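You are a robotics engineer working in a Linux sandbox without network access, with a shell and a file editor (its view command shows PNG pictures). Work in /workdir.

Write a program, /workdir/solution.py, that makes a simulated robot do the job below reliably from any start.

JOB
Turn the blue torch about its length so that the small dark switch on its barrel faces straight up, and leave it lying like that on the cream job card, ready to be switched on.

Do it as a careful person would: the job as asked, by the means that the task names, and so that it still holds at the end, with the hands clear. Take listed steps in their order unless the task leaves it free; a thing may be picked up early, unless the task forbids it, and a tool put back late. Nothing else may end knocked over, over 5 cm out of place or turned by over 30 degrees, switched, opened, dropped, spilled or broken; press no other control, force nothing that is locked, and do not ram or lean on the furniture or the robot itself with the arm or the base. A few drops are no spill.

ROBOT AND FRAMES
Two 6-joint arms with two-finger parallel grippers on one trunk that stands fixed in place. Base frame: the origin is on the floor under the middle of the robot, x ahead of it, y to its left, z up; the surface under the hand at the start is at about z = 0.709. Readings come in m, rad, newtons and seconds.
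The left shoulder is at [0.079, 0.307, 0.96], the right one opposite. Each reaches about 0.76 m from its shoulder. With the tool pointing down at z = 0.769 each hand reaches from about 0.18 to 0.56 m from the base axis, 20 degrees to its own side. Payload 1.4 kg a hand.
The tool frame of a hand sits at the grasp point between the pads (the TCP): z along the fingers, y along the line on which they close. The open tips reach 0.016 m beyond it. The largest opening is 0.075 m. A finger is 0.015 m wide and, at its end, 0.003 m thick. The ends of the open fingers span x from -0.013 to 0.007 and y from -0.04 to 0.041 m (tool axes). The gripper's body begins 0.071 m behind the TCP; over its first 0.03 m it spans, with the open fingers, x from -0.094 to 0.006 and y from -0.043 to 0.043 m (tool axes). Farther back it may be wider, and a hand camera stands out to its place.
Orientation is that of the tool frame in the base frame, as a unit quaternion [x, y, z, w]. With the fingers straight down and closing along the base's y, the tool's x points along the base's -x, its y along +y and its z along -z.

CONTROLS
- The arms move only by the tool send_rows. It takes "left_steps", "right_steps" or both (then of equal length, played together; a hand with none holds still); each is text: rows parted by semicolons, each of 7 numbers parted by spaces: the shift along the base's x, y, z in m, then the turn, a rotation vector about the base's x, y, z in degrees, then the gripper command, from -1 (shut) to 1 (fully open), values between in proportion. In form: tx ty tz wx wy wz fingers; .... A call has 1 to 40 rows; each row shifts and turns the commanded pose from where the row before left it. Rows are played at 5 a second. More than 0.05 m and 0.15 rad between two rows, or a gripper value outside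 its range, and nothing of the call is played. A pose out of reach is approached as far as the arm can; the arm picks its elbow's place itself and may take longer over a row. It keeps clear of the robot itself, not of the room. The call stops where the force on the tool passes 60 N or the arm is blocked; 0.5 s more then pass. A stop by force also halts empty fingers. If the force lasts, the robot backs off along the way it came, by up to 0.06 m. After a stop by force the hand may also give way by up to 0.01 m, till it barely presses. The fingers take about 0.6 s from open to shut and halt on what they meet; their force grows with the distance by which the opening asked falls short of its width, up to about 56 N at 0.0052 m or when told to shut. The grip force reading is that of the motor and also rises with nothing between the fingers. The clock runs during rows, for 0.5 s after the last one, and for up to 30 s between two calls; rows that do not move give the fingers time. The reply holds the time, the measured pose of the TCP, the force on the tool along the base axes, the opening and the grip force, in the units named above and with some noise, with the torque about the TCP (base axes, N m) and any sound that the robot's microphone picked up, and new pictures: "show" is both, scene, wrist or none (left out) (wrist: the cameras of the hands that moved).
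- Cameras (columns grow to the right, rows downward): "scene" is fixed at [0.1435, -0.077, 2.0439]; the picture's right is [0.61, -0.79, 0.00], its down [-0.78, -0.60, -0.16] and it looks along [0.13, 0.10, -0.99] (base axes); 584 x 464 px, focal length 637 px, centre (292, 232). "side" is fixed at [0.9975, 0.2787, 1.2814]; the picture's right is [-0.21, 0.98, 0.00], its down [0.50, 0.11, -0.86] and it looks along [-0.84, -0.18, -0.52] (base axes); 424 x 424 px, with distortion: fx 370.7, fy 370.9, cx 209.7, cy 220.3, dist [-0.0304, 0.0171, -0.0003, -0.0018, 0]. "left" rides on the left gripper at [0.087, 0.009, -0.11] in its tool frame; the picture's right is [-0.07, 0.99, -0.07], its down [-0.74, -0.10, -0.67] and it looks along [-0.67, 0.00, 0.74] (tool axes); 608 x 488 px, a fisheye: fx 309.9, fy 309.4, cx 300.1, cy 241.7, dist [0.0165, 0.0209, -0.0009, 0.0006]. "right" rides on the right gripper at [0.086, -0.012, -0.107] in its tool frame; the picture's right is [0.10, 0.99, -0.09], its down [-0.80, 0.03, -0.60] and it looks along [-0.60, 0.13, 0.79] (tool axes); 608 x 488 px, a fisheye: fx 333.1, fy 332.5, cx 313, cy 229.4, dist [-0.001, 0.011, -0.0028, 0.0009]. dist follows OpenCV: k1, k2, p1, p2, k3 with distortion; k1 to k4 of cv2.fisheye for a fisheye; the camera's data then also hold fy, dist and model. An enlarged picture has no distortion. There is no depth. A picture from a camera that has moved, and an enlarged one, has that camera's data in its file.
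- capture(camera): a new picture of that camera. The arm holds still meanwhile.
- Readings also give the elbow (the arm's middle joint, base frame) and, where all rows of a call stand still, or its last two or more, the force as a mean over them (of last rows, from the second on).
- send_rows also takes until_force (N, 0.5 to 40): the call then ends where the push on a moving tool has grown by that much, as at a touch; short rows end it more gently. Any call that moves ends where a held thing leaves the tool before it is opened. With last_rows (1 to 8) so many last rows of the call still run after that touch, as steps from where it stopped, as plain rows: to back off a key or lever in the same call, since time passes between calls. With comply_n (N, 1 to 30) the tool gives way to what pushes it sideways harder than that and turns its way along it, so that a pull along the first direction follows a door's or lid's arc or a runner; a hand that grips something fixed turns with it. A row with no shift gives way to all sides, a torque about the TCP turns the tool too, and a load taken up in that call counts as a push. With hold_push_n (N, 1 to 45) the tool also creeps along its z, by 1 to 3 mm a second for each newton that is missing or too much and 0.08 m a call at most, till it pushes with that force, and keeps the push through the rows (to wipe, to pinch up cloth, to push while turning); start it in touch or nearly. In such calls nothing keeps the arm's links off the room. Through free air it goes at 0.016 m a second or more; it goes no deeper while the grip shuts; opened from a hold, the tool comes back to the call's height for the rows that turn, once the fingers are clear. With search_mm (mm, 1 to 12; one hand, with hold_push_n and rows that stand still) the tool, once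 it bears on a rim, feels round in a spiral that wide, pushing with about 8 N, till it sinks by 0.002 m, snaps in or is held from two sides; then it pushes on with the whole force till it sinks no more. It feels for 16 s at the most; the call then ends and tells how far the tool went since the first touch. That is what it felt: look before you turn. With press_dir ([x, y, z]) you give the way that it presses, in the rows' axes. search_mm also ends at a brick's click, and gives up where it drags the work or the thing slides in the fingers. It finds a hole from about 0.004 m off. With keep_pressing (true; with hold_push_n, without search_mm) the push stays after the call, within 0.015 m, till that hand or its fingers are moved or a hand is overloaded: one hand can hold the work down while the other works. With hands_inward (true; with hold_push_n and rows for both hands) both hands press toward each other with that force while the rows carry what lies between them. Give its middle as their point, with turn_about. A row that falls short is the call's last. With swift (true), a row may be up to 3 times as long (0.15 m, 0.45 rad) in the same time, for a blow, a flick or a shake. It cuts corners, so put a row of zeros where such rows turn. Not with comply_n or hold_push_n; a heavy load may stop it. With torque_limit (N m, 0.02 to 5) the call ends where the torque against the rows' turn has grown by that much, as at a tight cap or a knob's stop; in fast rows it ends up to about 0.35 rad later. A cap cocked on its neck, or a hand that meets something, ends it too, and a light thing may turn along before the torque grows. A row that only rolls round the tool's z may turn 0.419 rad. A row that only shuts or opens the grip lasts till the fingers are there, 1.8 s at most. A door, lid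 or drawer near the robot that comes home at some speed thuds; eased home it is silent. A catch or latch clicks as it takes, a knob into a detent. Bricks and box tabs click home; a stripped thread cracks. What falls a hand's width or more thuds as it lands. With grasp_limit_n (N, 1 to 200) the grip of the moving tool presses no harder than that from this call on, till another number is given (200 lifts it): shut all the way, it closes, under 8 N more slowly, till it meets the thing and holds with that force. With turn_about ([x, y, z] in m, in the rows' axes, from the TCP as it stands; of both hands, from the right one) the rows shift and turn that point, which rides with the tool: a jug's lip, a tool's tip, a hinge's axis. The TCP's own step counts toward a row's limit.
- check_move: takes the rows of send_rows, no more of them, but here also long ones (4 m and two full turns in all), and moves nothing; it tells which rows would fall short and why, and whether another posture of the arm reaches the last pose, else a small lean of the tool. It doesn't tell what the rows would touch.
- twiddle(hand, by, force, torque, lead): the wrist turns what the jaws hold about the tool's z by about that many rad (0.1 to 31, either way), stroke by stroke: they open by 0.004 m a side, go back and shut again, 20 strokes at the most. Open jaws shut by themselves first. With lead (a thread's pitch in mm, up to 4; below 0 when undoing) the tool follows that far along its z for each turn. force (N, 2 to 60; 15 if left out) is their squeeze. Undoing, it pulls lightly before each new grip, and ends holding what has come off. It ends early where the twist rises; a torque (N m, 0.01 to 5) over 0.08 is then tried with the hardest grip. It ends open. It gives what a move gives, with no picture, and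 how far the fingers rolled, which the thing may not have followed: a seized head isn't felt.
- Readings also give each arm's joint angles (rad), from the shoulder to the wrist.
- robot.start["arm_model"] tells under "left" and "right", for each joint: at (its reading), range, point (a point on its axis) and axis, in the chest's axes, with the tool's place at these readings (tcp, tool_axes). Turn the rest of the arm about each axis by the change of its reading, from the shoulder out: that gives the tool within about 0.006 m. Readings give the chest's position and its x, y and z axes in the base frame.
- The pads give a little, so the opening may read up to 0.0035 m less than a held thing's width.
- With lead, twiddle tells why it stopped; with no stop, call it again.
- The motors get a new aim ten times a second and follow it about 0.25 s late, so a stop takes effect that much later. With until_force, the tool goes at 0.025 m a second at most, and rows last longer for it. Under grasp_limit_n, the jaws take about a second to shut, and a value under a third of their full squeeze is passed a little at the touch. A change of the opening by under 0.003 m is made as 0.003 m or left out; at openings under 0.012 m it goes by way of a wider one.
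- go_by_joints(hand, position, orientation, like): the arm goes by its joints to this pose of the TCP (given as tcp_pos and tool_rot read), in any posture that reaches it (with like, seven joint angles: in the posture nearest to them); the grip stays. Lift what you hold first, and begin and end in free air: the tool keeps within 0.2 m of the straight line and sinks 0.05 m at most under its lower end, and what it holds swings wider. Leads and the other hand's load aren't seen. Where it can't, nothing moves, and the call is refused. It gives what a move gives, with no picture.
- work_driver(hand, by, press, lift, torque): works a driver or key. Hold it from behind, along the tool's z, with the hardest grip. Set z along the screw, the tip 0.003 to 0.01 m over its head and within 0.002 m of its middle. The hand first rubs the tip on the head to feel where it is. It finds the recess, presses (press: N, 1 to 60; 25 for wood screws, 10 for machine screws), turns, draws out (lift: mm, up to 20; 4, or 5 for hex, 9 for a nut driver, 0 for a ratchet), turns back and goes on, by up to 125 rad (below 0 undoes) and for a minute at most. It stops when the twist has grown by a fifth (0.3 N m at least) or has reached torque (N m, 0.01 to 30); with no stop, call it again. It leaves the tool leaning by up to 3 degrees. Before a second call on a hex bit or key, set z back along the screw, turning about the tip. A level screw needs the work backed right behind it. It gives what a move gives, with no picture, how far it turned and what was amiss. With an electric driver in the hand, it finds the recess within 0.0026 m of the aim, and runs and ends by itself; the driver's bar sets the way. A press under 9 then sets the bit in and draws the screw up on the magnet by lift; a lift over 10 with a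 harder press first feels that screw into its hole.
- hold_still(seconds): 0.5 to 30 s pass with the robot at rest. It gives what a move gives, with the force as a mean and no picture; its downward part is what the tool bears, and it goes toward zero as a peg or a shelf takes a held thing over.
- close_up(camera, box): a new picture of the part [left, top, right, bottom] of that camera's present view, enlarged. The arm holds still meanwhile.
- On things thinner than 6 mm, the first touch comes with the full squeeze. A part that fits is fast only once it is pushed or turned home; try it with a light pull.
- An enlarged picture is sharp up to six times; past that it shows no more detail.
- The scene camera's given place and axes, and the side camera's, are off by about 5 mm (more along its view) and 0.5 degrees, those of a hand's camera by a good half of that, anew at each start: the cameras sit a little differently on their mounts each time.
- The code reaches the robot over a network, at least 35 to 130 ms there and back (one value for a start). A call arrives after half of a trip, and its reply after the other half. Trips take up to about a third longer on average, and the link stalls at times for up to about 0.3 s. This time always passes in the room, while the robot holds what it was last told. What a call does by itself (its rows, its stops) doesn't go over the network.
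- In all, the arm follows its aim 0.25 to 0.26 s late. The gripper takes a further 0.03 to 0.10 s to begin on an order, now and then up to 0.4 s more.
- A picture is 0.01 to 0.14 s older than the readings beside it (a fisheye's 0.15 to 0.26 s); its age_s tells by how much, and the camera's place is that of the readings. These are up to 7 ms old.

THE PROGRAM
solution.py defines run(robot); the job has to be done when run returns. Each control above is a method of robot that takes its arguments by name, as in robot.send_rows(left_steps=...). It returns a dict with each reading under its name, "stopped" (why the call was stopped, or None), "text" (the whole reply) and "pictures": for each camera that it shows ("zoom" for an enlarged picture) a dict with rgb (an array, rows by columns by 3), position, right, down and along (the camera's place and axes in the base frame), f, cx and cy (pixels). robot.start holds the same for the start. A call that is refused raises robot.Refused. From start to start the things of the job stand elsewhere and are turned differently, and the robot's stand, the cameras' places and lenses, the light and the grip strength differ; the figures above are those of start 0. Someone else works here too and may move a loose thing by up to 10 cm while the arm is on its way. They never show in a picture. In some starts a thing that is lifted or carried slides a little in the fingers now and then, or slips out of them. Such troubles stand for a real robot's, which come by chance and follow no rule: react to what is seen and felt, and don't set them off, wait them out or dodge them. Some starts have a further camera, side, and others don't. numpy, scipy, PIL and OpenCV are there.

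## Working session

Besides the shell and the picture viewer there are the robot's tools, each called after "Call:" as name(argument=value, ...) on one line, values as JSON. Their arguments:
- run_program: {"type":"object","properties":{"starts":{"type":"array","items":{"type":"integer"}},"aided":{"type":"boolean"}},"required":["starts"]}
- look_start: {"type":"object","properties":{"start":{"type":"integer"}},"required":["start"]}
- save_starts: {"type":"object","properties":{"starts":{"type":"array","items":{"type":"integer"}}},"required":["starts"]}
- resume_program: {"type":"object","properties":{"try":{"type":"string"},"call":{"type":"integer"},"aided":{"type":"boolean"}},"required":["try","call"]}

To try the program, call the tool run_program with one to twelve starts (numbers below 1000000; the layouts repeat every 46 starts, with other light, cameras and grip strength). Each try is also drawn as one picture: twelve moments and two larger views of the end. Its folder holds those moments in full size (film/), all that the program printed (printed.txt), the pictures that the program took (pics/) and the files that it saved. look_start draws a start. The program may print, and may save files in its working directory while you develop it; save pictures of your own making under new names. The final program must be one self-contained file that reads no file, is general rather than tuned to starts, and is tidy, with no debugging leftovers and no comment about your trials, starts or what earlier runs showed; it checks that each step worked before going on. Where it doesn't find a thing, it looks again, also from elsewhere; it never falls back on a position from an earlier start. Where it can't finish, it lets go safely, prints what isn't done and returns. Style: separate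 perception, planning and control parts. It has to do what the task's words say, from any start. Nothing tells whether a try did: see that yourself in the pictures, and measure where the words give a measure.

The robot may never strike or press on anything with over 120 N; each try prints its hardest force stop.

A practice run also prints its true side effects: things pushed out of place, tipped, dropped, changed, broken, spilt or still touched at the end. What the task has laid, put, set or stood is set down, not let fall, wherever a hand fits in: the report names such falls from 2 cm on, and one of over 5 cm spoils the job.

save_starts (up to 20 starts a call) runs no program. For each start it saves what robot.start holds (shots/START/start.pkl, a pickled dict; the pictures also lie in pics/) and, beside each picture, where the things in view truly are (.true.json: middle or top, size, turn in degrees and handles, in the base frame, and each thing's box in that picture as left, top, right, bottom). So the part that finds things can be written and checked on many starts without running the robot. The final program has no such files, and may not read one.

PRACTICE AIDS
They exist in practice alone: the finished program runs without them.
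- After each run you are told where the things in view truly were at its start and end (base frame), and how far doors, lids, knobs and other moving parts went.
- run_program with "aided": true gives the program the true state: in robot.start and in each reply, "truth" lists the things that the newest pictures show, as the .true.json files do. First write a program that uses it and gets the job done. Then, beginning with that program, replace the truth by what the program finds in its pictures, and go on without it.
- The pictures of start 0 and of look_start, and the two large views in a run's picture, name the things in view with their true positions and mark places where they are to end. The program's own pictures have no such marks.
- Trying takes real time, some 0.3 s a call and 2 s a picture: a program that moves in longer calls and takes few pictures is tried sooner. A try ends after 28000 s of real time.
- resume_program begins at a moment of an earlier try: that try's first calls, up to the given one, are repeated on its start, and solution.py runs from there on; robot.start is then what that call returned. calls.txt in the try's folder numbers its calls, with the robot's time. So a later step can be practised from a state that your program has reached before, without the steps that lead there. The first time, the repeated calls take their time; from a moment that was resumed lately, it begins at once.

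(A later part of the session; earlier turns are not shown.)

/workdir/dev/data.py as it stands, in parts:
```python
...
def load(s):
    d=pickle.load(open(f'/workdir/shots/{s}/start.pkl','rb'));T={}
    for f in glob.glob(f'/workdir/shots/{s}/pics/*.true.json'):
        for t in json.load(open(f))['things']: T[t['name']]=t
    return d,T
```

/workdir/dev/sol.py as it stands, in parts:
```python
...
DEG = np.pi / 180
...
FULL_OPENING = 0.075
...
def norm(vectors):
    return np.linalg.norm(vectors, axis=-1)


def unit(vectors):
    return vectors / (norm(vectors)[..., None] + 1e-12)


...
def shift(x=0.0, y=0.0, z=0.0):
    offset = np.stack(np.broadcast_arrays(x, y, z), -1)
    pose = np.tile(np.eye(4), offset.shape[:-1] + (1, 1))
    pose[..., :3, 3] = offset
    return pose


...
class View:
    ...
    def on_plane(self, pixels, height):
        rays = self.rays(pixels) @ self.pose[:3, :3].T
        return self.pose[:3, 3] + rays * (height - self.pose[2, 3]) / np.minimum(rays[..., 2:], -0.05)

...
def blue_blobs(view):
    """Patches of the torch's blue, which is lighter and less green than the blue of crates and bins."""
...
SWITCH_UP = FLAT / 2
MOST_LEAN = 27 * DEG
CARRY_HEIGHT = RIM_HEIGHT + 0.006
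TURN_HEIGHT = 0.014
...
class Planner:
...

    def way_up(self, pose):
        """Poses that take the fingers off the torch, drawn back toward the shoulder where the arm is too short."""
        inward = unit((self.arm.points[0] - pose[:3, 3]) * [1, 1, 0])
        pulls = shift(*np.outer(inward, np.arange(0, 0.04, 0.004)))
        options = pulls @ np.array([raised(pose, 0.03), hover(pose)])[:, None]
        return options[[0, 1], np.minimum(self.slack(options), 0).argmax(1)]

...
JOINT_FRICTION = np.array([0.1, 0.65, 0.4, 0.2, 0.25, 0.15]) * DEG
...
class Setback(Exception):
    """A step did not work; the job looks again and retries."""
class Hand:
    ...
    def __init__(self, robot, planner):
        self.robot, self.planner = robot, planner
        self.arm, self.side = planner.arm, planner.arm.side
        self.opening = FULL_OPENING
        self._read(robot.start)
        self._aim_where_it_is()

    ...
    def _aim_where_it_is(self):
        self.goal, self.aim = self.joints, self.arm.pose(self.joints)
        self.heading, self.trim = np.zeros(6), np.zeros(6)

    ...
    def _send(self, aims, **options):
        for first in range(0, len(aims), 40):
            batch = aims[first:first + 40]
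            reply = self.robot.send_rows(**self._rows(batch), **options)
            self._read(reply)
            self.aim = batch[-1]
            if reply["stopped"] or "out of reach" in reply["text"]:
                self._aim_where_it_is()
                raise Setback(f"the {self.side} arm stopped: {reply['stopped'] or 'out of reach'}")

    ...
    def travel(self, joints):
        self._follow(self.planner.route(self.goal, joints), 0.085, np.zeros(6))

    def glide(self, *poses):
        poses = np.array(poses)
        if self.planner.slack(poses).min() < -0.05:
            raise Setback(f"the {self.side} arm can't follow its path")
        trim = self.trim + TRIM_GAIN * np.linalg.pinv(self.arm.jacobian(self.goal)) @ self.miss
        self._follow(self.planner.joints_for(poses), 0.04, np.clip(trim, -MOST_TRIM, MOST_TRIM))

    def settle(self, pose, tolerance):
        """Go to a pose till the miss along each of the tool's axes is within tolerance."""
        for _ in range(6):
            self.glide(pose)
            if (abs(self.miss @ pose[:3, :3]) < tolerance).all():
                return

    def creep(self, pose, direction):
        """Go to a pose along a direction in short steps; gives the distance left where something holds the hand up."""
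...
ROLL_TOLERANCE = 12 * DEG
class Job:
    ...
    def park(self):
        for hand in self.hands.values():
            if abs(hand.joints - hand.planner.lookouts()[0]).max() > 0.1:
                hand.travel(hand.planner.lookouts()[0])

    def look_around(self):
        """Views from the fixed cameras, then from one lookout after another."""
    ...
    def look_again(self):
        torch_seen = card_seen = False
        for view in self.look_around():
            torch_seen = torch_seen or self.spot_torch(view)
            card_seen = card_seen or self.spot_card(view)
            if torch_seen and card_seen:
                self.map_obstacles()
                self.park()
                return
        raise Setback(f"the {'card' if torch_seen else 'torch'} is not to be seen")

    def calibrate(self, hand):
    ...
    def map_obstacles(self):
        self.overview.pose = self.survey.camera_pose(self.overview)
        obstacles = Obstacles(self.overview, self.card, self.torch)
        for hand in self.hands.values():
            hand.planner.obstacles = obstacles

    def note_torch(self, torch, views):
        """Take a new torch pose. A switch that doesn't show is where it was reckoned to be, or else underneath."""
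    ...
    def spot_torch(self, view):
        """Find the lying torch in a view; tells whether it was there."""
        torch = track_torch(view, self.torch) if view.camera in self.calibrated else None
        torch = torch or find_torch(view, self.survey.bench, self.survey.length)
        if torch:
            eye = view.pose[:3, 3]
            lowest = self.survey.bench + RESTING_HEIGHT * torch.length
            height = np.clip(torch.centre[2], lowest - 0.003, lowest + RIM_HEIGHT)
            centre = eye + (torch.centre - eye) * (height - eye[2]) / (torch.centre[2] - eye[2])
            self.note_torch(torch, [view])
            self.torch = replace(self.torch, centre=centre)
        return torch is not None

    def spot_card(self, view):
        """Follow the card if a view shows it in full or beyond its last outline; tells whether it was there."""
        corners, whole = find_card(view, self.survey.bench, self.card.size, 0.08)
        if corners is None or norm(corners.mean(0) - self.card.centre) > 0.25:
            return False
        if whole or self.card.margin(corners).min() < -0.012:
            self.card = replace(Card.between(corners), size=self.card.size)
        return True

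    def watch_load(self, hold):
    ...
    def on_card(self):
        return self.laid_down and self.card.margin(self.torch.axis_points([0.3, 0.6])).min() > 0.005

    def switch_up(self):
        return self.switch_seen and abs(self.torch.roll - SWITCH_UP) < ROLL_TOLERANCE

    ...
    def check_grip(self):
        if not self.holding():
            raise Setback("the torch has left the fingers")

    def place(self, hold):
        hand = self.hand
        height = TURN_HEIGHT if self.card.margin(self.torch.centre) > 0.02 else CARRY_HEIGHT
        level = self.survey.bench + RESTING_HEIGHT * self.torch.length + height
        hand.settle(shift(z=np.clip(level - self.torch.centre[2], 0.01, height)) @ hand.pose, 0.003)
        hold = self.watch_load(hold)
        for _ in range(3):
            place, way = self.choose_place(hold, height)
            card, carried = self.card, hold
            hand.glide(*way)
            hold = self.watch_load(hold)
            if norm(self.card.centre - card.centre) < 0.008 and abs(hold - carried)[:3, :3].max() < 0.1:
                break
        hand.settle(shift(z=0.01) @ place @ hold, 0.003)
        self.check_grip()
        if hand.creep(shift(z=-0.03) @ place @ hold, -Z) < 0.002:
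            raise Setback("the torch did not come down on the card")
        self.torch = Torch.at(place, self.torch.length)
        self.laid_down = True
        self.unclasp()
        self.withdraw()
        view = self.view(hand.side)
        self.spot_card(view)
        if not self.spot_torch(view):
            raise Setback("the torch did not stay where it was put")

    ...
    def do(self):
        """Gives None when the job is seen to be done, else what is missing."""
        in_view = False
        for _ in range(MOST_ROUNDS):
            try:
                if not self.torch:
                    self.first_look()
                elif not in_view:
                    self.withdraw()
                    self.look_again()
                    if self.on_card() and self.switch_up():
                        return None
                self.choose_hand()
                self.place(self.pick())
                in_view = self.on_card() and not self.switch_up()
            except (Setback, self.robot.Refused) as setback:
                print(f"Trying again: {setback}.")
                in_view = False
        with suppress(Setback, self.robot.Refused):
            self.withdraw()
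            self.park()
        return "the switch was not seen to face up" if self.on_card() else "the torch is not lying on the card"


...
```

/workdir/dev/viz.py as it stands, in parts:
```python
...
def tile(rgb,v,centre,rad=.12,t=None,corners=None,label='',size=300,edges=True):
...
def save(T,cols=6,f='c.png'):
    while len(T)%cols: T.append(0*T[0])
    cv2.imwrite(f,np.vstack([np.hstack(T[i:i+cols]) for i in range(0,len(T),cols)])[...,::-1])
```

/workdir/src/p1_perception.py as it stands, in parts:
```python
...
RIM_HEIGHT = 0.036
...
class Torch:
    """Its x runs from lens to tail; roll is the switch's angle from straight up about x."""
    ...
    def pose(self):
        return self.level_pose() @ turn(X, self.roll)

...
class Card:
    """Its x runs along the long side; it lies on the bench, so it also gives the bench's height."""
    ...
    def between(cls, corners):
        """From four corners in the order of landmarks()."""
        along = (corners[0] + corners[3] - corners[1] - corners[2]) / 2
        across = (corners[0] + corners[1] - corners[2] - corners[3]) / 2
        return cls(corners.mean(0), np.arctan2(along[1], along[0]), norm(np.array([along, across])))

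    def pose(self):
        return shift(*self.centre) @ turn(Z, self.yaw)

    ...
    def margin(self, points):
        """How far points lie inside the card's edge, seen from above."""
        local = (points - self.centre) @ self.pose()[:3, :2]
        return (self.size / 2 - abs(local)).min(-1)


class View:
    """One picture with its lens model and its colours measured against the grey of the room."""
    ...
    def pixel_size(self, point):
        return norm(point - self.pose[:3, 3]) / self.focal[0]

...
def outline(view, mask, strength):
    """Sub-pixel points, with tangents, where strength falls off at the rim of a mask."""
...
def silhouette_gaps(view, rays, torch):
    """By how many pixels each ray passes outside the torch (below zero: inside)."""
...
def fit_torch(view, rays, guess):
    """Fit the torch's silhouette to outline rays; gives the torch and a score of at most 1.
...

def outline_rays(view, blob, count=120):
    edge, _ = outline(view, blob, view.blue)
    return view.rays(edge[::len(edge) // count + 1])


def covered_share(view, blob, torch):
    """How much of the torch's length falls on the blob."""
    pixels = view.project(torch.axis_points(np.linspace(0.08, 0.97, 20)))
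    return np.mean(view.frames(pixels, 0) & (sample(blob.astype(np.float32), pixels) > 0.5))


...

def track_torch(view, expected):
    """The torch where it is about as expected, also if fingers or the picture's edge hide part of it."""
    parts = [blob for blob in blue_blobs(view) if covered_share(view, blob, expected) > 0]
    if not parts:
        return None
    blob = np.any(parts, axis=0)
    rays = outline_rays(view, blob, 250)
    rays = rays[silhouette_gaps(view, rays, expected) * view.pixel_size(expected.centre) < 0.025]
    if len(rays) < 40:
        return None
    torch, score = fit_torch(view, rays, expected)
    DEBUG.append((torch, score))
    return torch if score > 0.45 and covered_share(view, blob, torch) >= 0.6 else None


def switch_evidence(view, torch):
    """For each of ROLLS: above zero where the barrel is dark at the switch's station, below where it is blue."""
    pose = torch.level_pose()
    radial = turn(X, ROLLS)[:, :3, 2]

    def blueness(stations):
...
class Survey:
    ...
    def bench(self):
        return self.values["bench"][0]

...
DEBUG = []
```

```bash
cd /workdir/dev; cat hooks.py; cat build.sh; cat p.sh; cat viz.py; cat data.py; ls; ls ../runs
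```

```text
# ---- practice logging (not part of the program)
import pickle as _pk, traceback as _tb, time as _time, sys as _sys
np.set_printoptions(precision=4, suppress=True, linewidth=200)
_run = run
_S = dict(truth={}, clock=0, views=[], moves=[], job=None, reply=None)
_OPT = dict()
def _mm(v): return str(np.round(np.asarray(v) * 1e3, 1))
def _dg(v): return str(np.round(np.asarray(v) / DEG, 1))
def _note(r):
    for t in r.get('truth', []): _S['truth'][t['name']] = t
    _S['clock'] = r.get('clock', _S['clock'])
class _Robot:
    def __init__(s, robot):
        s.r = robot; s.start = dict(robot.start); s.Refused = robot.Refused; _note(s.start)
        if _OPT.get('noside'): s.start['pictures'] = {k: v for k, v in s.start['pictures'].items() if k != 'side'}
    def __getattr__(s, n):
        def f(**kw):
            r = getattr(s.r, n)(**kw); _note(r)
            if n == 'send_rows': _S['reply'] = r
            ex = [l for l in r['text'].split('\n') if not l.startswith(('left_', 'right_', 'chest', 'clock')) and 'joints allow' not in l]
            if n != 'capture' and (r['stopped'] or ex) and ex != ['every row is in reach']: print('   !', n, r['stopped'], str(ex)[:220])
            return r
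        return f
def _wrap(cls, name, after):
    old = getattr(cls, name)
    def new(s, *a, **k):
        out = old(s, *a, **k); after(s, out, *a, **k); return out
    setattr(cls, name, new)
def _terr(t):
    T = _S['truth'].get('torch'); s = f"{np.round(t.centre, 3)} yaw {t.yaw / DEG:.1f} pitch {t.pitch / DEG:.1f} roll {t.roll / DEG:.1f}"
    if T: s += f" | err {_mm(t.centre - T['centre'])} {wrap(t.yaw - (T['yaw'] + 180) * DEG) / DEG:.1f} tilt {T['tilt']}"
    return s
def _v(s, out, camera, picture, joints=None):
    s.n = len(_S['views']); j = _S['job']
    _S['views'].append(dict(camera=camera, picture=picture, joints=joints, truth=dict(_S['truth']), view=s, by=_sys._getframe(3).f_code.co_name,
                            torch=j.torch and vars(j.torch), card=j.card and vars(j.card), bench=j.survey.bench, width=j.hands[camera].width if camera in SIDES else 0))
_wrap(View, '__init__', _v)
_wrap(Job, '__init__', lambda s, o, r: _S.update(job=s))
_wrap(Job, 'note_torch', lambda s, o, t, v: print(f"[{_S['clock']:.0f}] v{v[-1].n if v else ''} {v[-1].camera if v else ''} torch", _terr(s.torch), '' if s.switch_seen else 'unseen', f'sc {DEBUG[-1][1]:.2f}' if DEBUG else ''))
def _c(s, o, v):
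    T = _S['truth'].get('job card'); print(f"      v{v.n} {v.camera} card {o}", np.round(s.card.centre, 3), _dg(s.card.yaw), f"| err {_mm(s.card.centre - T['centre'])}" if T else '')
_wrap(Job, 'spot_card', _c)
def _a(s, o):
    T = _S['truth']; V = s.survey.values
    print('survey bench %.4f L %.4f' % (s.survey.bench, s.survey.length), s.card.size, *([f"| err card {_mm(s.card.centre - T['job card']['centre'])} size {_mm(s.card.size - T['job card']['size'][:2])} L {s.survey.length / T['torch']['size'][0]:.3f}"] if 'job card' in T else []))
    for h in s.calibrated: print('  ', h, _dg(V[h]), _mm(V['mount', h][:3]), _dg(V['mount', h][3:]))
_wrap(Job, 'adopt_survey', _a)
_wrap(Job, 'choose_grasp', lambda s, g: print(f"grasp {s.hand.side} pitch {np.arcsin(g.pose[0, 2]) / DEG:.0f} lean {g.lean / DEG:.0f} flip {g.pose[0, 0] > 0} at {g.part.station:.2f} cost {g.cost:.1f} open {s.hand.planner.lies_open(s.torch, s.card)}"))
_wrap(Job, 'watch_load', lambda s, h, h0: print('      hold', _mm(h[:3, 3] - h0[:3, 3]), 'aside %.1f' % ((np.linalg.inv(h) @ [h[0, 3], 0, 0, 1])[1] * 1e3), 'turn', _dg(Rotation.from_matrix(h[:3, :3] @ h0[:3, :3].T).as_rotvec())))
def _f(s): return f"F {_S['reply'][s.side + '_ft_force']} w {s.width:.4f}"
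_wrap(Hand, 'settle', lambda s, o, p, *a, **k: print('      settle', _mm(s.pose[:3, 3] - p[:3, 3]), _f(s)))
_wrap(Hand, 'creep', lambda s, o, p, *a, **k: print('      creep', _mm(s.pose[:3, 3] - p[:3, 3]), _f(s), _S['truth'].get('torch', {}).get('foot_top_z', '')))
_wrap(Hand, 'shut', lambda s, o: print('      shut %.3f L' % (s.width / _S['job'].torch.length), _f(s)))
_send = Hand._send
def _logsend(s, aims, **k):
    m = dict(side=s.side, q0=s.joints, aim0=s.arm.solve(s.aim), aims=s.arm.solve(np.array(aims)), opening=s.opening, by=[_sys._getframe(i).f_code.co_name for i in (1, 2, 3)])
    try: _send(s, aims, **k)
    finally: _S['moves'].append(dict(m, q1=s.joints, width=s.width, F=_S['reply'][s.side + '_ft_force'], clock=_S['clock'], pose=s.pose, torch=_S['truth'].get('torch')))
Hand._send = _logsend
def run(robot):
    t0 = _time.process_time()
    try: _run(_Robot(robot))
    except BaseException: _tb.print_exc(file=_sys.stdout)
    for v in _S['views']: v['pose'] = v.pop('view').pose
    j = _S['job']
    _pk.dump(dict(start=robot.start, views=_S['views'], moves=_S['moves'], values={k: v for k, v in j.survey.values.items() if not isinstance(k, View)}), open('log.pkl', 'wb'))
    print('clock', _S['clock'], 'cpu %.0f' % (_time.process_time() - t0), 'views', len(_S['views']), 'moves', len(_S['moves']))
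    print(' ' * 2500)
MOST_ROUNDS = min(MOST_ROUNDS, _OPT.get('rounds', 6))
#!/bin/bash
# build.sh [hooks]
cd /workdir && cat src/p[0-9]_*.py > dev/sol.py
if [ -n "$1" ]; then cat dev/sol.py dev/$1.py > solution.py; fi
#!/bin/bash
grep -v '^ *$' /workdir/runs/$1_start$2/printed.txt | grep -Ev "${3:-^  add}" | sed 's/  */ /g' | cut -c1-170
from sol import *
def wire(im,v,t,o,k,col=(255,255,0)):
    a=np.linspace(0,2*np.pi,40)
    for s,r in PROFILE[[2,3,5,9]]:
        P=apply(t.pose(),np.c_[0*a+s-.5,r*np.sin(a),r*np.cos(a)]*t.length)
        cv2.polylines(im,[np.int32((v.project(P)-o+.5)*k)],True,col,1)
def tile(rgb,v,centre,rad=.12,t=None,corners=None,label='',size=300,edges=True):
    c=v.project(np.array(centre));h=rad/v.pixel_size(np.array(centre));o=c-h;k=size/2/h
    im=cv2.warpAffine(rgb,np.array([[k,0,(.5-o[0])*k],[0,k,(.5-o[1])*k]]),(size,size),flags=cv2.INTER_CUBIC)
    if edges:
        for b in blue_blobs(v):
            for p in v.project(apply(v.pose,outline_rays(v,b))): cv2.circle(im,tuple(np.int32((p-o+.5)*k)),1,(255,0,0),-1)
    if t: wire(im,v,t,o,k)
    if corners is not None: cv2.polylines(im,[np.int32((v.project(corners)-o+.5)*k)],True,(0,255,0),1)
    cv2.putText(im,label,(3,14),0,.45,(0,255,0),1);return im
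def save(T,cols=6,f='c.png'):
    while len(T)%cols: T.append(0*T[0])
    cv2.imwrite(f,np.vstack([np.hstack(T[i:i+cols]) for i in range(0,len(T),cols)])[...,::-1])
import pickle,json,glob
import numpy as np
def load(s):
    d=pickle.load(open(f'/workdir/shots/{s}/start.pkl','rb'));T={}
    for f in glob.glob(f'/workdir/shots/{s}/pics/*.true.json'):
        for t in json.load(open(f))['things']: T[t['name']]=t
    return d,T
a.txt
b.txt
build.sh
c.png
cam.py
crops.py
d.png
data.py
exp_base.py
exp_servo.py
fitq.py
hooks.py
kin.py
list.py
mont.py
p.sh
pnp.pkl
pnp.py
prof.py
scene0.png
scene1.png
scene2.png
sol.py
src_v1
stats.py
t_det.py
t_det2.py
t_far.py
t_id.py
t_id2.py
t_id3.py
t_id4.py
t_k.py
t_lag.py
t_moves.py
t_plan.py
tf.py
viz.py
x_id.py
x_id2.py
x_id3.py
003_start1
003_start3
004_start21
004_start3
004_start32
005_start21
006_start21
007_start21
008_start0
008_start21
008_start3
009_start3
010_start3
011_start1
011_start20
011_start30
012_start14
012_start20
012_start30
013_start20
013_start30
014_start20
014_start30
015_start14
015_start20
015_start26
015_start30
```

```bash
cd /workdir/dev; ./build.sh; cat > t_views.py <<'E'
import sys,pickle
from viz import *
def views(run):
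    L=pickle.load(open(f'/workdir/runs/{run}/log.pkl','rb'));out=[]
    for d in L['views']:
        v=View(d['camera'],d['picture'],d['joints']);v.pose=d['pose'];out.append((v,d))
    return L,out
if __name__=='__main__':
    T=[]
    for a in sys.argv[1:]:
        run,idx=a.split(':');L,V=views(run)
        for i in map(int,idx.split(',')):
            v,d=V[i];e=Torch(**d['torch']);DEBUG.clear();t=track_torch(v,e)
            f,sc=DEBUG[-1] if DEBUG else (None,0)
            print(run,i,d['by'],t is not None,round(sc,2),f and np.round((f.centre-e.centre)*1e3,1),f and round((f.yaw-e.yaw)/DEG,1),f and round((f.pitch-e.pitch)/DEG,1))
            T.append(tile(d['picture']['rgb'],v,e.centre,.11,f,None,f'{run} v{i} {sc:.2f}',size=400))
    save(T,min(4,len(T)),'c.png')
E
python t_views.py 015_start26:17,19,21 015_start20:15,16,17,18,19,20,21,22,23
```

```text
015_start26 17 hover_over_torch True 0.64 [-0.4 -0.3 -0.5] -0.1 0.1
015_start26 19 watch_load True 0.55 [-1.5  5.4 12.7] 3.8 -10.2
015_start26 21 watch_load True 0.65 [ 2.2  5.8 -2.5] 4.8 1.6
015_start20 15 pick True 0.96 [-2.6  4.6  5.4] 0.5 -0.7
015_start20 16 watch_load False 0.17 [-27.6 -15.3   2.8] -9.9 -0.2
015_start20 17 watch_load False 0.26 [-16.4  29.4   6.7] 3.5 0.5
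015_start20 18 <genexpr> True 0.87 [ -1.2   9.5 -39.3] 0.3 0.5
015_start20 19 watch_load False 0.2 [-21.4  26.    7.8] 3.3 -0.1
015_start20 20 place True 0.96 [ 7.8 -7.6 -1.9] 0.8 0.5
015_start20 21 hover_over_torch True 0.69 [-1.2 -0.4  1. ] 0.1 -0.2
015_start20 22 pick False 0.44 [-0.1  0.5  1.5] 0.1 0.0
015_start20 23 look_around True 1.0 [ -1.4   7.7 -16.8] -0.0 -0.4
```

View /workdir/dev/c.png

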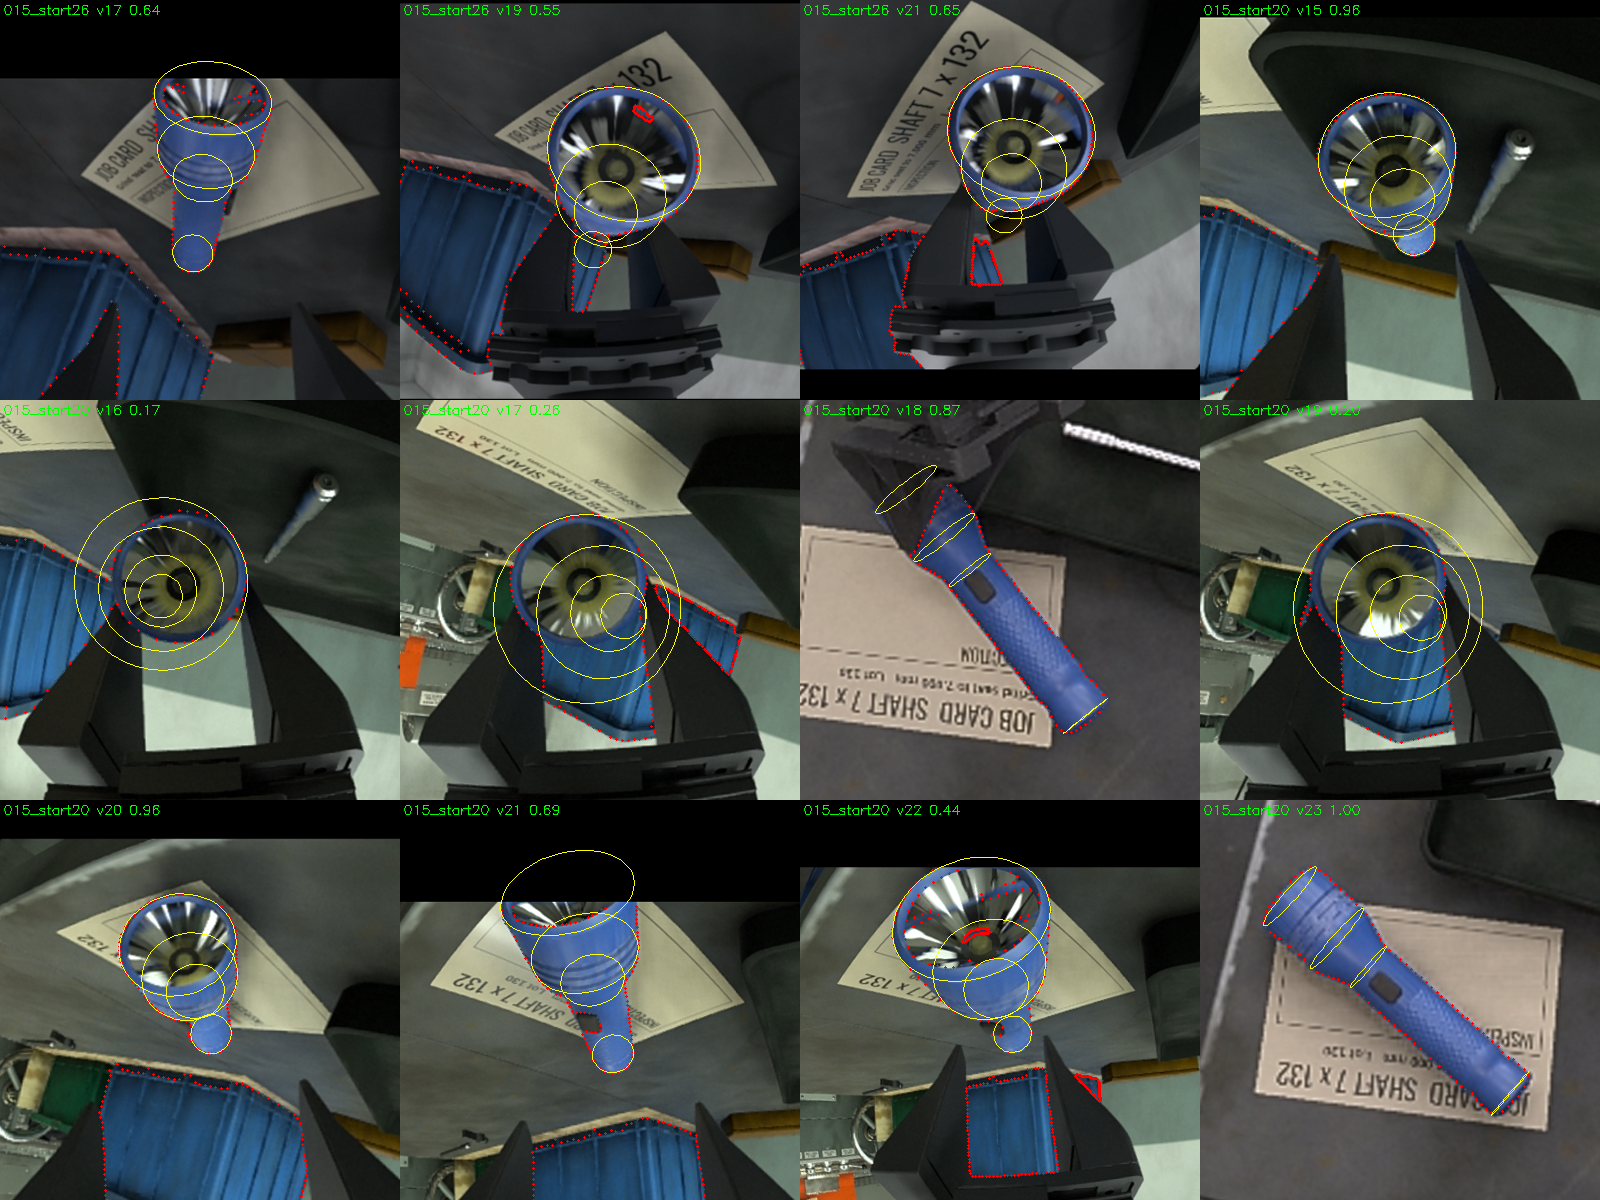

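```bash
cd /workdir/dev; cat > t_teal.py <<'E'
from sol import *
from data import load
np.set_printoptions(precision=2,suppress=True)
for s in range(36):
    d,T=load(s);o=f'{s:2d} '
    t=T['torch'];e=Torch(np.array(t['centre']),(t['yaw']+180)*DEG,3*DEG,t['size'][0])
    for cam in ('scene','right'):
        v=View(cam,d['pictures'][cam]);o+=f' | {cam}'
        for b in blue_blobs(v):
            if b.sum()<400: continue
            m=b&(v.tint>.14)&(v.blue>.2)
            w=v.on_plane(np.argwhere(b)[::5,::-1],e.centre[2]).mean(0)
            o+=(' T' if norm(w-e.centre)<.06 else ' c')+str(np.percentile(v.teal[m],[10,50,90]))
    print(o[:200])
E
python t_teal.py
```

```text
 0  | scene T[0.29 0.32 0.35] | right T[0.28 0.31 0.35] c[0.38 0.41 0.47] c[0.38 0.4  0.42]
 1  | scene T[0.29 0.31 0.33] c[0.47 0.49 0.52] c[0.44 0.46 0.52] | right T[0.24 0.27 0.31] c[0.4  0.42 0.46] c[0.41 0.42 0.45] c[0.4  0.42 0.46]
 2  | scene T[0.27 0.3  0.32] c[0.46 0.49 0.52] | right T[0.24 0.27 0.3 ] c[0.39 0.42 0.44] c[0.41 0.44 0.5 ]
 3  | scene c[0.42 0.44 0.46] T[0.25 0.28 0.3 ] | right T[0.22 0.25 0.29] c[0.4  0.44 0.47] c[0.41 0.44 0.48]
 4  | scene c[0.4  0.43 0.45] T[0.26 0.29 0.31] | right T[0.24 0.27 0.3 ] c[0.42 0.44 0.46]
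 5  | scene T[0.2  0.23 0.27] c[0.29 0.37 0.41] | right T[0.22 0.25 0.28] c[0.38 0.41 0.48] c[0.37 0.39 0.41]
 6  | scene c[0.43 0.46 0.49] T[0.25 0.29 0.32] | right T[0.23 0.28 0.32] c[0.44 0.47 0.49] c[0.46 0.49 0.52]
 7  | scene c[0.42 0.45 0.48] T[0.23 0.25 0.28] | right T[0.2  0.22 0.25] c[0.4  0.42 0.45] c[0.39 0.42 0.46]
 8  | scene T[0.23 0.26 0.29] c[0.41 0.44 0.46] | right T[0.18 0.21 0.24] c[0.34 0.38 0.41] c[0.35 0.38 0.4 ] c[0.31 0.54 0.59] c[0.38 0.4  0.42]
 9  | scene c[0.36 0.41 0.44] T[0.23 0.26 0.28] | right T[0.21 0.24 0.28] c[0.38 0.42 0.46] c[0.32 0.37 0.4 ]
10  | scene T[0.29 0.32 0.35] | right T[0.26 0.3  0.34] c[0.43 0.46 0.52] c[0.43 0.45 0.47]
11  | scene c[0.42 0.45 0.48] T[0.34 0.36 0.38] | right T[0.32 0.35 0.37] c[0.43 0.45 0.49] c[0.38 0.42 0.47]
12  | scene T[0.32 0.35 0.37] | right T[0.25 0.29 0.32] c[0.35 0.39 0.42] c[0.37 0.4  0.43] c[0.56 0.58 0.6 ] c[0.36 0.39 0.42]
13  | scene c[0.32 0.37 0.45] T[0.23 0.26 0.28] | right T[0.2  0.23 0.27] c[0.35 0.38 0.4 ] c[0.38 0.41 0.45]
14  | scene c[0.37 0.4  0.43] T[0.24 0.27 0.29] | right c[0.34 0.38 0.42] c[0.46 0.49 0.51]
15  | scene c[0.38 0.46 0.49] T[0.27 0.3  0.33] | right c[0.23 0.25 0.28] c[0.4  0.42 0.47] c[0.31 0.36 0.59]
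16  | scene T[0.29 0.33 0.36] | right T[0.23 0.26 0.31] c[0.41 0.46 0.53] c[0.42 0.45 0.48]
17  | scene T[0.29 0.32 0.34] c[0.3  0.37 0.44] | right T[0.25 0.28 0.32] c[0.32 0.37 0.42] c[0.35 0.38 0.41]
18  | scene T[0.25 0.28 0.31] | right T[0.3  0.33 0.36] c[0.37 0.41 0.46] c[0.4  0.43 0.47] c[0.39 0.42 0.45]
19  | scene c[0.45 0.48 0.5 ] T[0.29 0.32 0.34] | right T[0.24 0.27 0.3 ] c[0.53 0.56 0.6 ] c[0.44 0.46 0.48]
20  | scene T[0.27 0.3  0.33] | right c[0.25 0.29 0.34] T[0.22 0.25 0.28] c[0.4  0.42 0.47] c[0.28 0.42 0.58]
21  | scene T[0.31 0.35 0.38] | right T[0.25 0.28 0.31] c[0.42 0.45 0.48] c[0.42 0.46 0.52]
22  | scene c[0.34 0.43 0.47] T[0.26 0.29 0.32] | right c[0.27 0.5  0.54] c[0.37 0.4  0.42]
23  | scene T[0.24 0.26 0.3 ] c[0.4  0.45 0.48] | right c[0.42 0.46 0.49]
24  | scene c[0.35 0.42 0.47] T[0.27 0.3  0.33] | right T[0.25 0.28 0.31] c[0.4  0.42 0.44] c[0.41 0.43 0.47]
25  | scene c[0.4  0.44 0.47] T[0.25 0.27 0.3 ] | right T[0.25 0.29 0.33] c[0.42 0.46 0.5 ]
26  | scene T[0.22 0.24 0.26] | right T[0.25 0.29 0.32] c[0.42 0.46 0.5 ] c[0.41 0.44 0.46]
27  | scene T[0.25 0.29 0.32] | right T[0.21 0.24 0.27] c[0.37 0.41 0.47] c[0.39 0.42 0.46]
28  | scene c[0.3  0.34 0.37] c[0.4  0.43 0.46] T[0.28 0.31 0.33] | right c[0.35 0.39 0.45] c[0.31 0.36 0.39] c[0.26 0.54 0.6 ]
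29  | scene c[0.41 0.43 0.46] T[0.21 0.23 0.26] | right T[0.23 0.26 0.29] c[0.42 0.46 0.51] c[0.42 0.45 0.47]
30  | scene T[0.31 0.34 0.36] | right c[0.4  0.43 0.48] c[0.31 0.36 0.56]
31  | scene c[0.4  0.43 0.46] T[0.25 0.28 0.3 ] | right T[0.26 0.29 0.33] c[0.43 0.46 0.51] c[0.4  0.44 0.47]
32  | scene T[0.3  0.33 0.35] | right T[0.31 0.34 0.38] c[0.4  0.44 0.5 ] c[0.39 0.42 0.45]
33  | scene T[0.31 0.33 0.36] c[0.36 0.41 0.45] | right c[0.41 0.45 0.48]
34  | scene T[0.32 0.35 0.38] c[0.42 0.46 0.49] | right T[0.22 0.26 0.3 ] c[0.34 0.38 0.45] c[0.37 0.39 0.43] c[0.37 0.39 0.42]
35  | scene c[0.43 0.46 0.5 ] c[0.39 0.46 0.48] c[0.3  0.34 0.36] c[0.34 0.36 0.39] T[0.31 0.33 0.36] | right T[0.25 0.27 0.3 ] c[0.41 0.43 0.45]
```

```bash
cd /workdir/dev; python - <<'E'
from data import load
import json
d,T=load(0);print(json.dumps(T['torch']));print(json.dumps(T['job card']));print(list(T))
print(json.dumps({k:v for k,v in json.load(open('/workdir/shots/0/pics/000_scene.true.json')).items() if k!='things'}))
d,T=load(1);print(json.dumps(T['torch']))
print([(s,load(s)[1]['torch']['tilt']) for s in range(36)])
E
ls ../runs/015_start26 ../runs/015_start26/film; ./p.sh 015 26 '^  add| card (True|False)|settle|creep' | tail -32
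```

```text
{"name": "torch", "centre": [0.427, -0.002, 0.733], "size": [0.156, 0.042, 0.041], "yaw": 173.0, "tilt": 0, "foot_top_z": [0.713, 0.754], "handles": [[0.449, -0.004, 0.729]], "box": [-65, 126, 18, 239]}
{"name": "job card", "centre": [0.282, -0.188, 0.709], "size": [0.143, 0.101, 0.0], "yaw": -5.0, "tilt": 0, "foot_top_z": [0.709, 0.709]}
['torch', 'job card', 'steel shaft stand', 'shaft blank', 'felt wiping pad', 'red parts bin', 'comparator plunger', 'driving dog']
{"time_s": 0.0}
{"name": "torch", "centre": [0.372, 0.024, 0.71], "size": [0.144, 0.038, 0.038], "yaw": 177.0, "tilt": 108, "foot_top_z": [0.682, 0.739], "handles": [[0.392, 0.018, 0.709]], "box": [279, 172, 314, 274]}
[(0, 0), (1, 108), (2, 0), (3, 0), (4, 4), (5, 0), (6, 0), (7, 0), (8, 0), (9, 0), (10, 1), (11, 0), (12, 0), (13, 0), (14, 0), (15, 0), (16, 0), (17, 0), (18, 0), (19, 0), (20, 0), (21, 0), (22, 0), (23, 0), (24, 0), (25, 0), (26, 108), (27, 0), (28, 0), (29, 0), (30, 0), (31, 0), (32, 0), (33, 0), (34, 0), (35, 0)]
../runs/015_start26:
calls.txt
film
film.png
log.pkl
pics
printed.txt
solution.py

../runs/015_start26/film:
00_0s.png
01_13s.png
02_34s.png
03_57s.png
04_71s.png
05_89s.png
06_106s.png
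07_127s.png
08_151s.png
09_178s.png
10_203s.png
11_223s.png
[60] v13 right torch [ 0.487 -0.07 0.819] yaw -24.2 pitch 3.2 roll -162.5 | err [-3.1 -6.5 -3.5] -3.2 tilt 108 unseen sc 0.96
 hold [-0.5 0. -0.7] aside 0.9 turn [ 0. -0.1 0.1]
[74] v16 right torch [ 0.491 -0.069 0.78 ] yaw -24.1 pitch 3.0 roll -162.0 | err [-3.1 -4.3 -4.8] -3.1 tilt 108 unseen sc 1.00
grasp right pitch 42 lean -18 flip False at 0.46 cost 48.9 open True
[78] v17 right torch [ 0.49 -0.07 0.78] yaw -24.1 pitch 3.1 roll -162.0 | err [-3.5 -4.7 -5.3] -3.1 tilt 108 unseen sc 0.64
[84] v18 right torch [ 0.491 -0.072 0.782] yaw -24.5 pitch 3.4 roll -162.0 | err [-3. -6.6 -3.3] -3.5 tilt 108 unseen sc 1.00
 shut 0.169 L F [-3.1, -1.3, 0.0] w 0.0273
[105] v19 right torch [ 0.489 -0.067 0.806] yaw -20.6 pitch -6.8 roll -162.2 | err [-4.2 -0.6 10. ] 0.4 tilt 108 unseen sc 0.55
 hold [2.4 7. 9.4] aside 0.6 turn [-0.1 -8.6 6.8]
[111] v21 right torch [ 0.494 -0.059 0.802] yaw -16.0 pitch 2.4 roll -125.5 | err [-4.2 -3.5 5.9] -2.0 tilt 71 unseen sc 0.65
 hold [-0.1 1.3 -5.8] aside 5.1 turn [0.1 4.9 1.5]
[127] v22 right torch [ 0.474 -0.082 0.781] yaw -24.5 pitch 3.2 roll -126.0 | err [-4.6 -4.3 -5.9] -3.5 tilt 72 unseen sc 0.78
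grasp right pitch 38 lean -18 flip False at 0.62 cost 36.8 open True
[133] v23 right torch [ 0.474 -0.081 0.78 ] yaw -24.2 pitch 3.0 roll -51.6 | err [-4.7 -3.1 -7. ] -3.2 tilt 72 sc 0.89
grasp right pitch 34 lean -18 flip False at 0.46 cost 12.8 open True
[134] v24 right torch [ 0.472 -0.084 0.776] yaw -24.2 pitch 3.7 roll -53.2 | err [ -7.3 -5.9 -11.4] -3.2 tilt 72 sc 0.66
[139] v25 right torch [ 0.475 -0.084 0.781] yaw -24.6 pitch 3.4 roll -44.4 | err [-3.7 -5.6 -5.6] -3.6 tilt 72 sc 0.94
 shut 0.169 L F [-2.5, -1.0, 1.4] w 0.0273
[154] v26 right torch [ 0.475 -0.082 0.794] yaw -23.6 pitch 3.5 roll -44.2 | err [-3.4 -5.5 -4.9] -2.6 tilt 72 unseen sc 0.96
 hold [ 0.8 -0.7 0.2] aside 0.6 turn [ 0. 0.4 -0.7]
 hold [ 0. 0. -0.] aside 0.6 turn [-0. 0. 0.]
[171] v31 right torch [ 0.473 -0.078 0.78 ] yaw -32.9 pitch 2.9 roll -19.8 | err [-3.1 -2. -7.5] -1.9 tilt 36 sc 0.57
grasp right pitch 46 lean -18 flip False at 0.46 cost 1.5 open True
[176] v32 right torch [ 0.473 -0.081 0.781] yaw -33.0 pitch 3.2 roll -18.9 | err [-2.9 -4.6 -7.4] -2.0 tilt 36 sc 0.59
[180] v33 right torch [ 0.473 -0.08 0.781] yaw -32.9 pitch 3.5 roll -18.9 | err [-3.3 -3.9 -6.7] -1.9 tilt 36 unseen sc 0.99
 shut 0.169 L F [1.7, 2.3, 0.8] w 0.0273
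 hold [ 0. -0. 0.] aside 0.4 turn [ 0. -0. -0.]
 hold [ 0. 0. -0.] aside 0.4 turn [ 0. -0. 0.]
Trying again: the torch did not stay where it was put.
[223] v39 scene torch [ 0.48 -0.072 0.773] yaw -32.2 pitch 2.0 roll 24.5 | err [ -1.5 -1.6 -15.9] -0.2 tilt 0 sc 0.41
The torch lies on the card with its switch up.
clock 222.9 cpu 17 views 40 moves 121
```

```bash
cd /workdir; cp -r src dev/src_v2; python - <<'E'
import re
def sub(f,a,b):
    s=open(f).read(); assert s.count(a)==1,(f,a,s.count(a)); open(f,'w').write(s.replace(a,b))
P1,P2,P3,P4=[f'src/{n}.py' for n in('p1_perception','p2_planning','p3_control','p4_job')]
sub(P1,'''    blob = np.any(parts, axis=0)
    rays = outline_rays(view, blob, 250)
    rays = rays[silhouette_gaps(view, rays, expected) * view.pixel_size(expected.centre) < 0.025]
    if len(rays) < 40:
        return None
    torch, score = fit_torch(view, rays, expected)
    DEBUG.append((torch, score))
    return torch if score > 0.45 and covered_share(view, blob, torch) >= 0.6 else None
''','''    blob = np.any(parts, axis=0)
    edge, tangents = (part[::len(part) // 250 + 1] for part in outline(view, blob, view.blue))
    rays, beyond = view.rays(edge), view.rays(edge + tangents[:, ::-1] * [-1, 1])
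    near = silhouette_gaps(view, rays, expected) * view.pixel_size(expected.centre) < 0.025
    if near.sum() < 40:
        return None
    torch, _ = fit_torch(view, rays[near], expected)
    gaps = silhouette_gaps(view, rays, torch)
    round_lens = (gaps < 0) & (silhouette_gaps(view, beyond, torch) < gaps)
    if (near & ~round_lens).sum() < 40:
        return None
    torch, score = fit_torch(view, rays[near & ~round_lens], torch)
    DEBUG.append((torch, score))
    return torch if score > least_score and covered_share(view, blob, torch) >= 0.6 else None
''')
sub(P1,'def track_torch(view, expected):','def track_torch(view, expected, least_score=0.5):')
sub(P1,'''def outline_rays(view, blob, count=120):
    edge, _ = outline(view, blob, view.blue)
    return view.rays(edge[::len(edge) // count + 1])''','''def outline_rays(view, blob):
    edge, _ = outline(view, blob, view.blue)
    return view.rays(edge[::len(edge) // 120 + 1])''')
sub(P2,'CARRY_HEIGHT = RIM_HEIGHT + 0.006','CARRY_HEIGHT = RIM_HEIGHT + 0.013')
sub(P3,'''            if reply["stopped"] or "out of reach" in reply["text"]:
                self._aim_where_it_is()
                raise Setback(f"the {self.side} arm stopped: {reply['stopped'] or 'out of reach'}")''','''            if reply["stopped"]:
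                self.heading = np.zeros(6)
                self._aim_where_it_is()
                raise Setback(f"the {self.side} arm stopped: {reply['stopped']}")''')
sub(P3,'''        self.goal, self.aim = self.joints, self.arm.pose(self.joints)
        self.heading, self.trim = np.zeros(6), np.zeros(6)''','''        self.goal, self.trim = self.joints, np.zeros(6)
        self.aim = self.arm.pose(self.joints + JOINT_FRICTION * self.heading)''')
sub(P3,'''        self.opening = FULL_OPENING
        self._read''','''        self.opening, self.heading = FULL_OPENING, np.zeros(6)
        self._read''')
sub(P3,'''0.085, np.zeros(6))
''','''0.085, np.zeros(6))
        miss = norm(self.miss)
        self._aim_where_it_is()
        if miss > 0.05:
            raise Setback(f"the {self.side} arm did not get where it was sent")
''')
sub(P2,'''        inward = unit((self.arm.points[0] - pose[:3, 3]) * [1, 1, 0])
        pulls = shift(*np.outer(inward, np.arange(0, 0.04, 0.004)))''','''        pulls = shift(*np.outer(self._inward(pose), np.arange(0, 0.04, 0.004)))''')
sub(P2,'''    def way_up(self, pose):''','''    def _inward(self, pose):
        return unit((self.arm.points[0] - pose[:3, 3]) * [1, 1, 0])

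    def way_down(self, pose):
        """The direction in which to aim the soft arm so that it presses straight down when it meets the bench."""
        return unit(0.6 * self._inward(pose) - Z)

    def way_up(self, pose):''')
sub(P4,'''        torch_seen = card_seen = False
        for view in self.look_around():
            torch_seen = torch_seen or self.spot_torch(view)
            card_seen = card_seen or self.spot_card(view)
            if torch_seen and card_seen:
                self.map_obstacles()
                self.park()
                return
        raise Setback(f"the {'card' if torch_seen else 'torch'} is not to be seen")
''','''        torch_seen = card_seen = self.switch_seen = False
        for view in self.look_around():
            torch_seen = self.switch_seen or self.spot_torch(view) or torch_seen
            card_seen = card_seen or self.spot_card(view)
            if torch_seen and card_seen and (self.switch_seen or not self.switch_up()):
                break
        if not (torch_seen and card_seen):
            raise Setback(f"the {'card' if torch_seen else 'torch'} is not to be seen")
        self.map_obstacles()
        self.park()
''')
sub(P4,'''        if whole or self.card.margin(corners).min() < -0.012:
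            self.card = replace(Card.between(corners), size=self.card.size)
        return True
''','''        unmoved = self.card.margin(corners).min() > -0.012
        if whole or (not unmoved and view.camera in self.fixed_cameras):
            self.card = replace(Card.between(corners), size=self.card.size)
            return True
        return unmoved
''')
sub(P4,'''        torch = track_torch(view, self.torch)
        if torch:
            self.note_torch(torch, [view])
''','''        end_on = abs(unit(view.pose[:3, 3] - self.torch.centre) @ self.torch.pose()[:3, 0]) > np.cos(15 * DEG)
        torch = None if end_on else track_torch(view, self.torch, 0.7)
        if torch:
            self.note_torch(torch, [view])
''')
sub(P4,'''        return self.switch_seen and abs(self.torch.roll - SWITCH_UP) < ROLL_TOLERANCE''','''        return abs(self.torch.roll - SWITCH_UP) < ROLL_TOLERANCE''')
sub(P4,'''                    if self.on_card() and self.switch_up():''','''                    if self.on_card() and self.switch_seen and self.switch_up():''')
sub(P4,'''            hand.glide(*way)
''','''            for pose in way:
                hand.glide(pose)
                self.check_grip()
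''')
sub(P4,'''        hand.settle(shift(z=0.01) @ place @ hold, 0.003)
        self.check_grip()
        if hand.creep(shift(z=-0.03) @ place @ hold, -Z) < 0.002:
''','''        above = shift(z=0.007) @ place @ hold
        hand.settle(above, 0.003)
        self.check_grip()
        down = hand.planner.way_down(above)
        if hand.creep(shift(*0.04 * down) @ above, down) < 0.002:
''')
E
cd dev; ./build.sh; python t_views.py 015_start26:17,19,21,22,24,31,32,38 015_start20:15,16,20,21,22,23; python t_plan.py | tail -40 | cut -c1-150
```

```text
015_start26 17 hover_over_torch True 0.91 [-0.4 -0.3 -0.5] -0.1 0.1
015_start26 19 watch_load True 0.58 [-1.7  5.8 13.5] 4.0 -11.0
015_start26 21 watch_load True 0.79 [ 2.6  5.5 -7.3] 4.8 5.2
015_start26 22 place True 0.79 [ -9.7 -16.1   0.5] -3.9 0.2
015_start26 24 hover_over_torch True 0.81 [-2.6 -2.8 -4.3] -0.1 0.6
015_start26 31 place True 0.74 [ 3.4  1.9 -0.2] 0.7 -0.1
015_start26 32 hover_over_torch True 0.9 [ 0.2 -2.6  0.1] -0.1 0.3
015_start26 38 place True 0.64 [9.2 7.4 0.3] 0.5 0.3
015_start20 15 pick True 0.96 [-2.6  4.6  5.4] 0.5 -0.7
015_start20 16 watch_load True 0.77 [-0.1 -9.3 -2.3] -3.9 -1.5
015_start20 20 place True 0.96 [ 7.7 -7.6 -1.9] 0.8 0.5
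015_start20 21 hover_over_torch True 0.86 [-1.1 -0.5  1. ] 0.1 -0.2
015_start20 22 pick True 0.79 [-0.1  0.5  1.5] 0.1 0.0
015_start20 23 look_around True 1.0 [ -1.4   7.7 -16.8] -0.1 -0.6
 0 r  0.6 @0.46 p  2  l  0 sw-30 m 15 o 6 sl0.52 0.67 cl 22 43  air 30 32 t1
 1 r 36.3 @0.62 p 18  l  0 sw-20 m 15 o 6 sl1.00 1.18 cl 23 27  air 25 25 t1
 2 r  0.7 @0.46 p 18  l  0 sw 20 m 16 o17 sl0.79 0.68 cl 39 41  air 30 35 t1
 3 r  0.8 @0.46 p 18  l  0 sw 60 m 14 o15 sl0.59 0.79 cl 51 54  air 30 45 t1
 4 r  0.6 @0.46 p 18  l  0 sw 10 m 15 o15 sl0.87 0.64 cl 29 54  air 30 33 t1
 5 l  0.5 @0.46 p 18  l  0 sw-60 m 17 o 7 sl0.98 0.71 cl 50 31  air 30 44 t1
 6 l  0.7 @0.46 p 18  l  0 sw-60 m 11 o 7 sl0.73 0.74 cl 31 56  air 24 35 t1
 7 r  0.4 @0.46 p 18  l  0 sw 20 m 11 o 6 sl1.07 0.70 cl 26 53  air 28 28 t1
 8 r  1.6 @0.46 p 18  l  0 sw 70 m 12 o25 sl0.87 1.16 cl 51 54  air 30 40 t1
 9 r  0.3 @0.46 p 18  l  0 sw 20 m 13 o 6 sl0.73 0.82 cl 52 52  air 30 44 t1
10 l  0.4 @0.46 p 22  l  0 sw-20 m 13 o 7 sl1.09 0.49 cl 31 48  air 30 33 t1
11 l  0.7 @0.46 p 18  l  0 sw 40 m  9 o 7 sl1.06 0.44 cl 26 54  air 23 33 t1
12 r  0.6 @0.46 p 18  l  0 sw 70 m 12 o 6 sl1.02 0.97 cl 20 53  air 28 28 t1
13 l  7.2 @0.46 p 50  l  0 sw-30 m  2 o41 sl1.01 0.25 cl -1 19  air -11 25 t1
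14 l 15.5 @0.17 p 50  l 18 sw-80 m 10 o 8 sl0.45 0.86 cl 31 29  air -20 18 t0
15 r  0.5 @0.46 p 26  l  0 sw 30 m 15 o 7 sl0.61 1.07 cl 41 58  air 29 29 t1
16 r  0.9 @0.46 p  2  l  0 sw 60 m 11 o 7 sl0.53 0.75 cl 41 45  air 17 34 t1
17 r  0.5 @0.46 p  6  l  0 sw-20 m 16 o 6 sl0.71 0.74 cl 21 45  air 30 31 t1
18 l  0.5 @0.46 p 18  l  0 sw-50 m 12 o 6 sl0.86 0.96 cl 23 32  air 30 32 t1
19 r  1.2 @0.46 p 46  l  0 sw 30 m 12 o16 sl0.54 1.22 cl 35 20  air 30 45 t1
20 l 14.8 @0.17 p 46  l-18 sw-20 m 16 o 7 sl0.39 1.11 cl 25 37  air 18 18 t0
21 l  0.4 @0.46 p 14  l  0 sw-10 m 16 o 7 sl0.99 0.72 cl 22 53  air -11 30 t1
22 l  1.1 @0.46 p 38  l  0 sw-60 m 17 o15 sl0.78 0.28 cl 22 17  air 0 29 t1
23 r  1.6 @0.46 p 46  l  0 sw-50 m 11 o 6 sl0.18 0.76 cl 38 29  air 30 45 t1
24 l  0.3 @0.46 p 18  l  0 sw 10 m 12 o 6 sl1.10 0.78 cl 28 53  air 30 31 t1
25 r  2.6 @0.46 p -6  l  0 sw 70 m  4 o25 sl0.56 0.56 cl 40 39  air 15 39 t1
26 r 36.4 @0.62 p 26  l  0 sw-20 m 13 o 6 sl0.52 0.84 cl 23 21  air 8 26 t1
27 l  0.5 @0.46 p 18  l  0 sw-60 m 13 o 6 sl1.19 0.76 cl 31 53  air 27 32 t1
28 l  1.0 @0.46 p 34  l  0 sw  0 m 11 o17 sl0.48 0.49 cl 36 47  air 30 34 t1
29 l  0.3 @0.46 p 18  l  0 sw-20 m 14 o 7 sl1.05 0.67 cl 38 54  air 9 30 t1
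30 l 15.3 @0.17 p 46  l-18 sw-60 m 10 o 7 sl0.52 0.49 cl 28 33  air 22 22 t0
31 l  0.6 @0.46 p 22  l  0 sw-60 m 12 o 7 sl0.76 0.61 cl 58 57  air 30 41 t1
32 l  0.4 @0.46 p 10  l  0 sw-10 m 15 o 7 sl0.93 0.72 cl 27 50  air 30 30 t1
33 r  1.6 @0.46 p 50  l  0 sw-60 m 12 o 7 sl0.32 0.62 cl 28 19  air 0 35 t1
34 l  0.7 @0.46 p 18  l  0 sw-60 m 11 o 7 sl1.10 0.86 cl 51 54  air 27 36 t1
35 r  0.8 @0.46 p 42  l  0 sw 10 m 10 o 6 sl0.51 0.28 cl 17 41  air 0 27 t1
```

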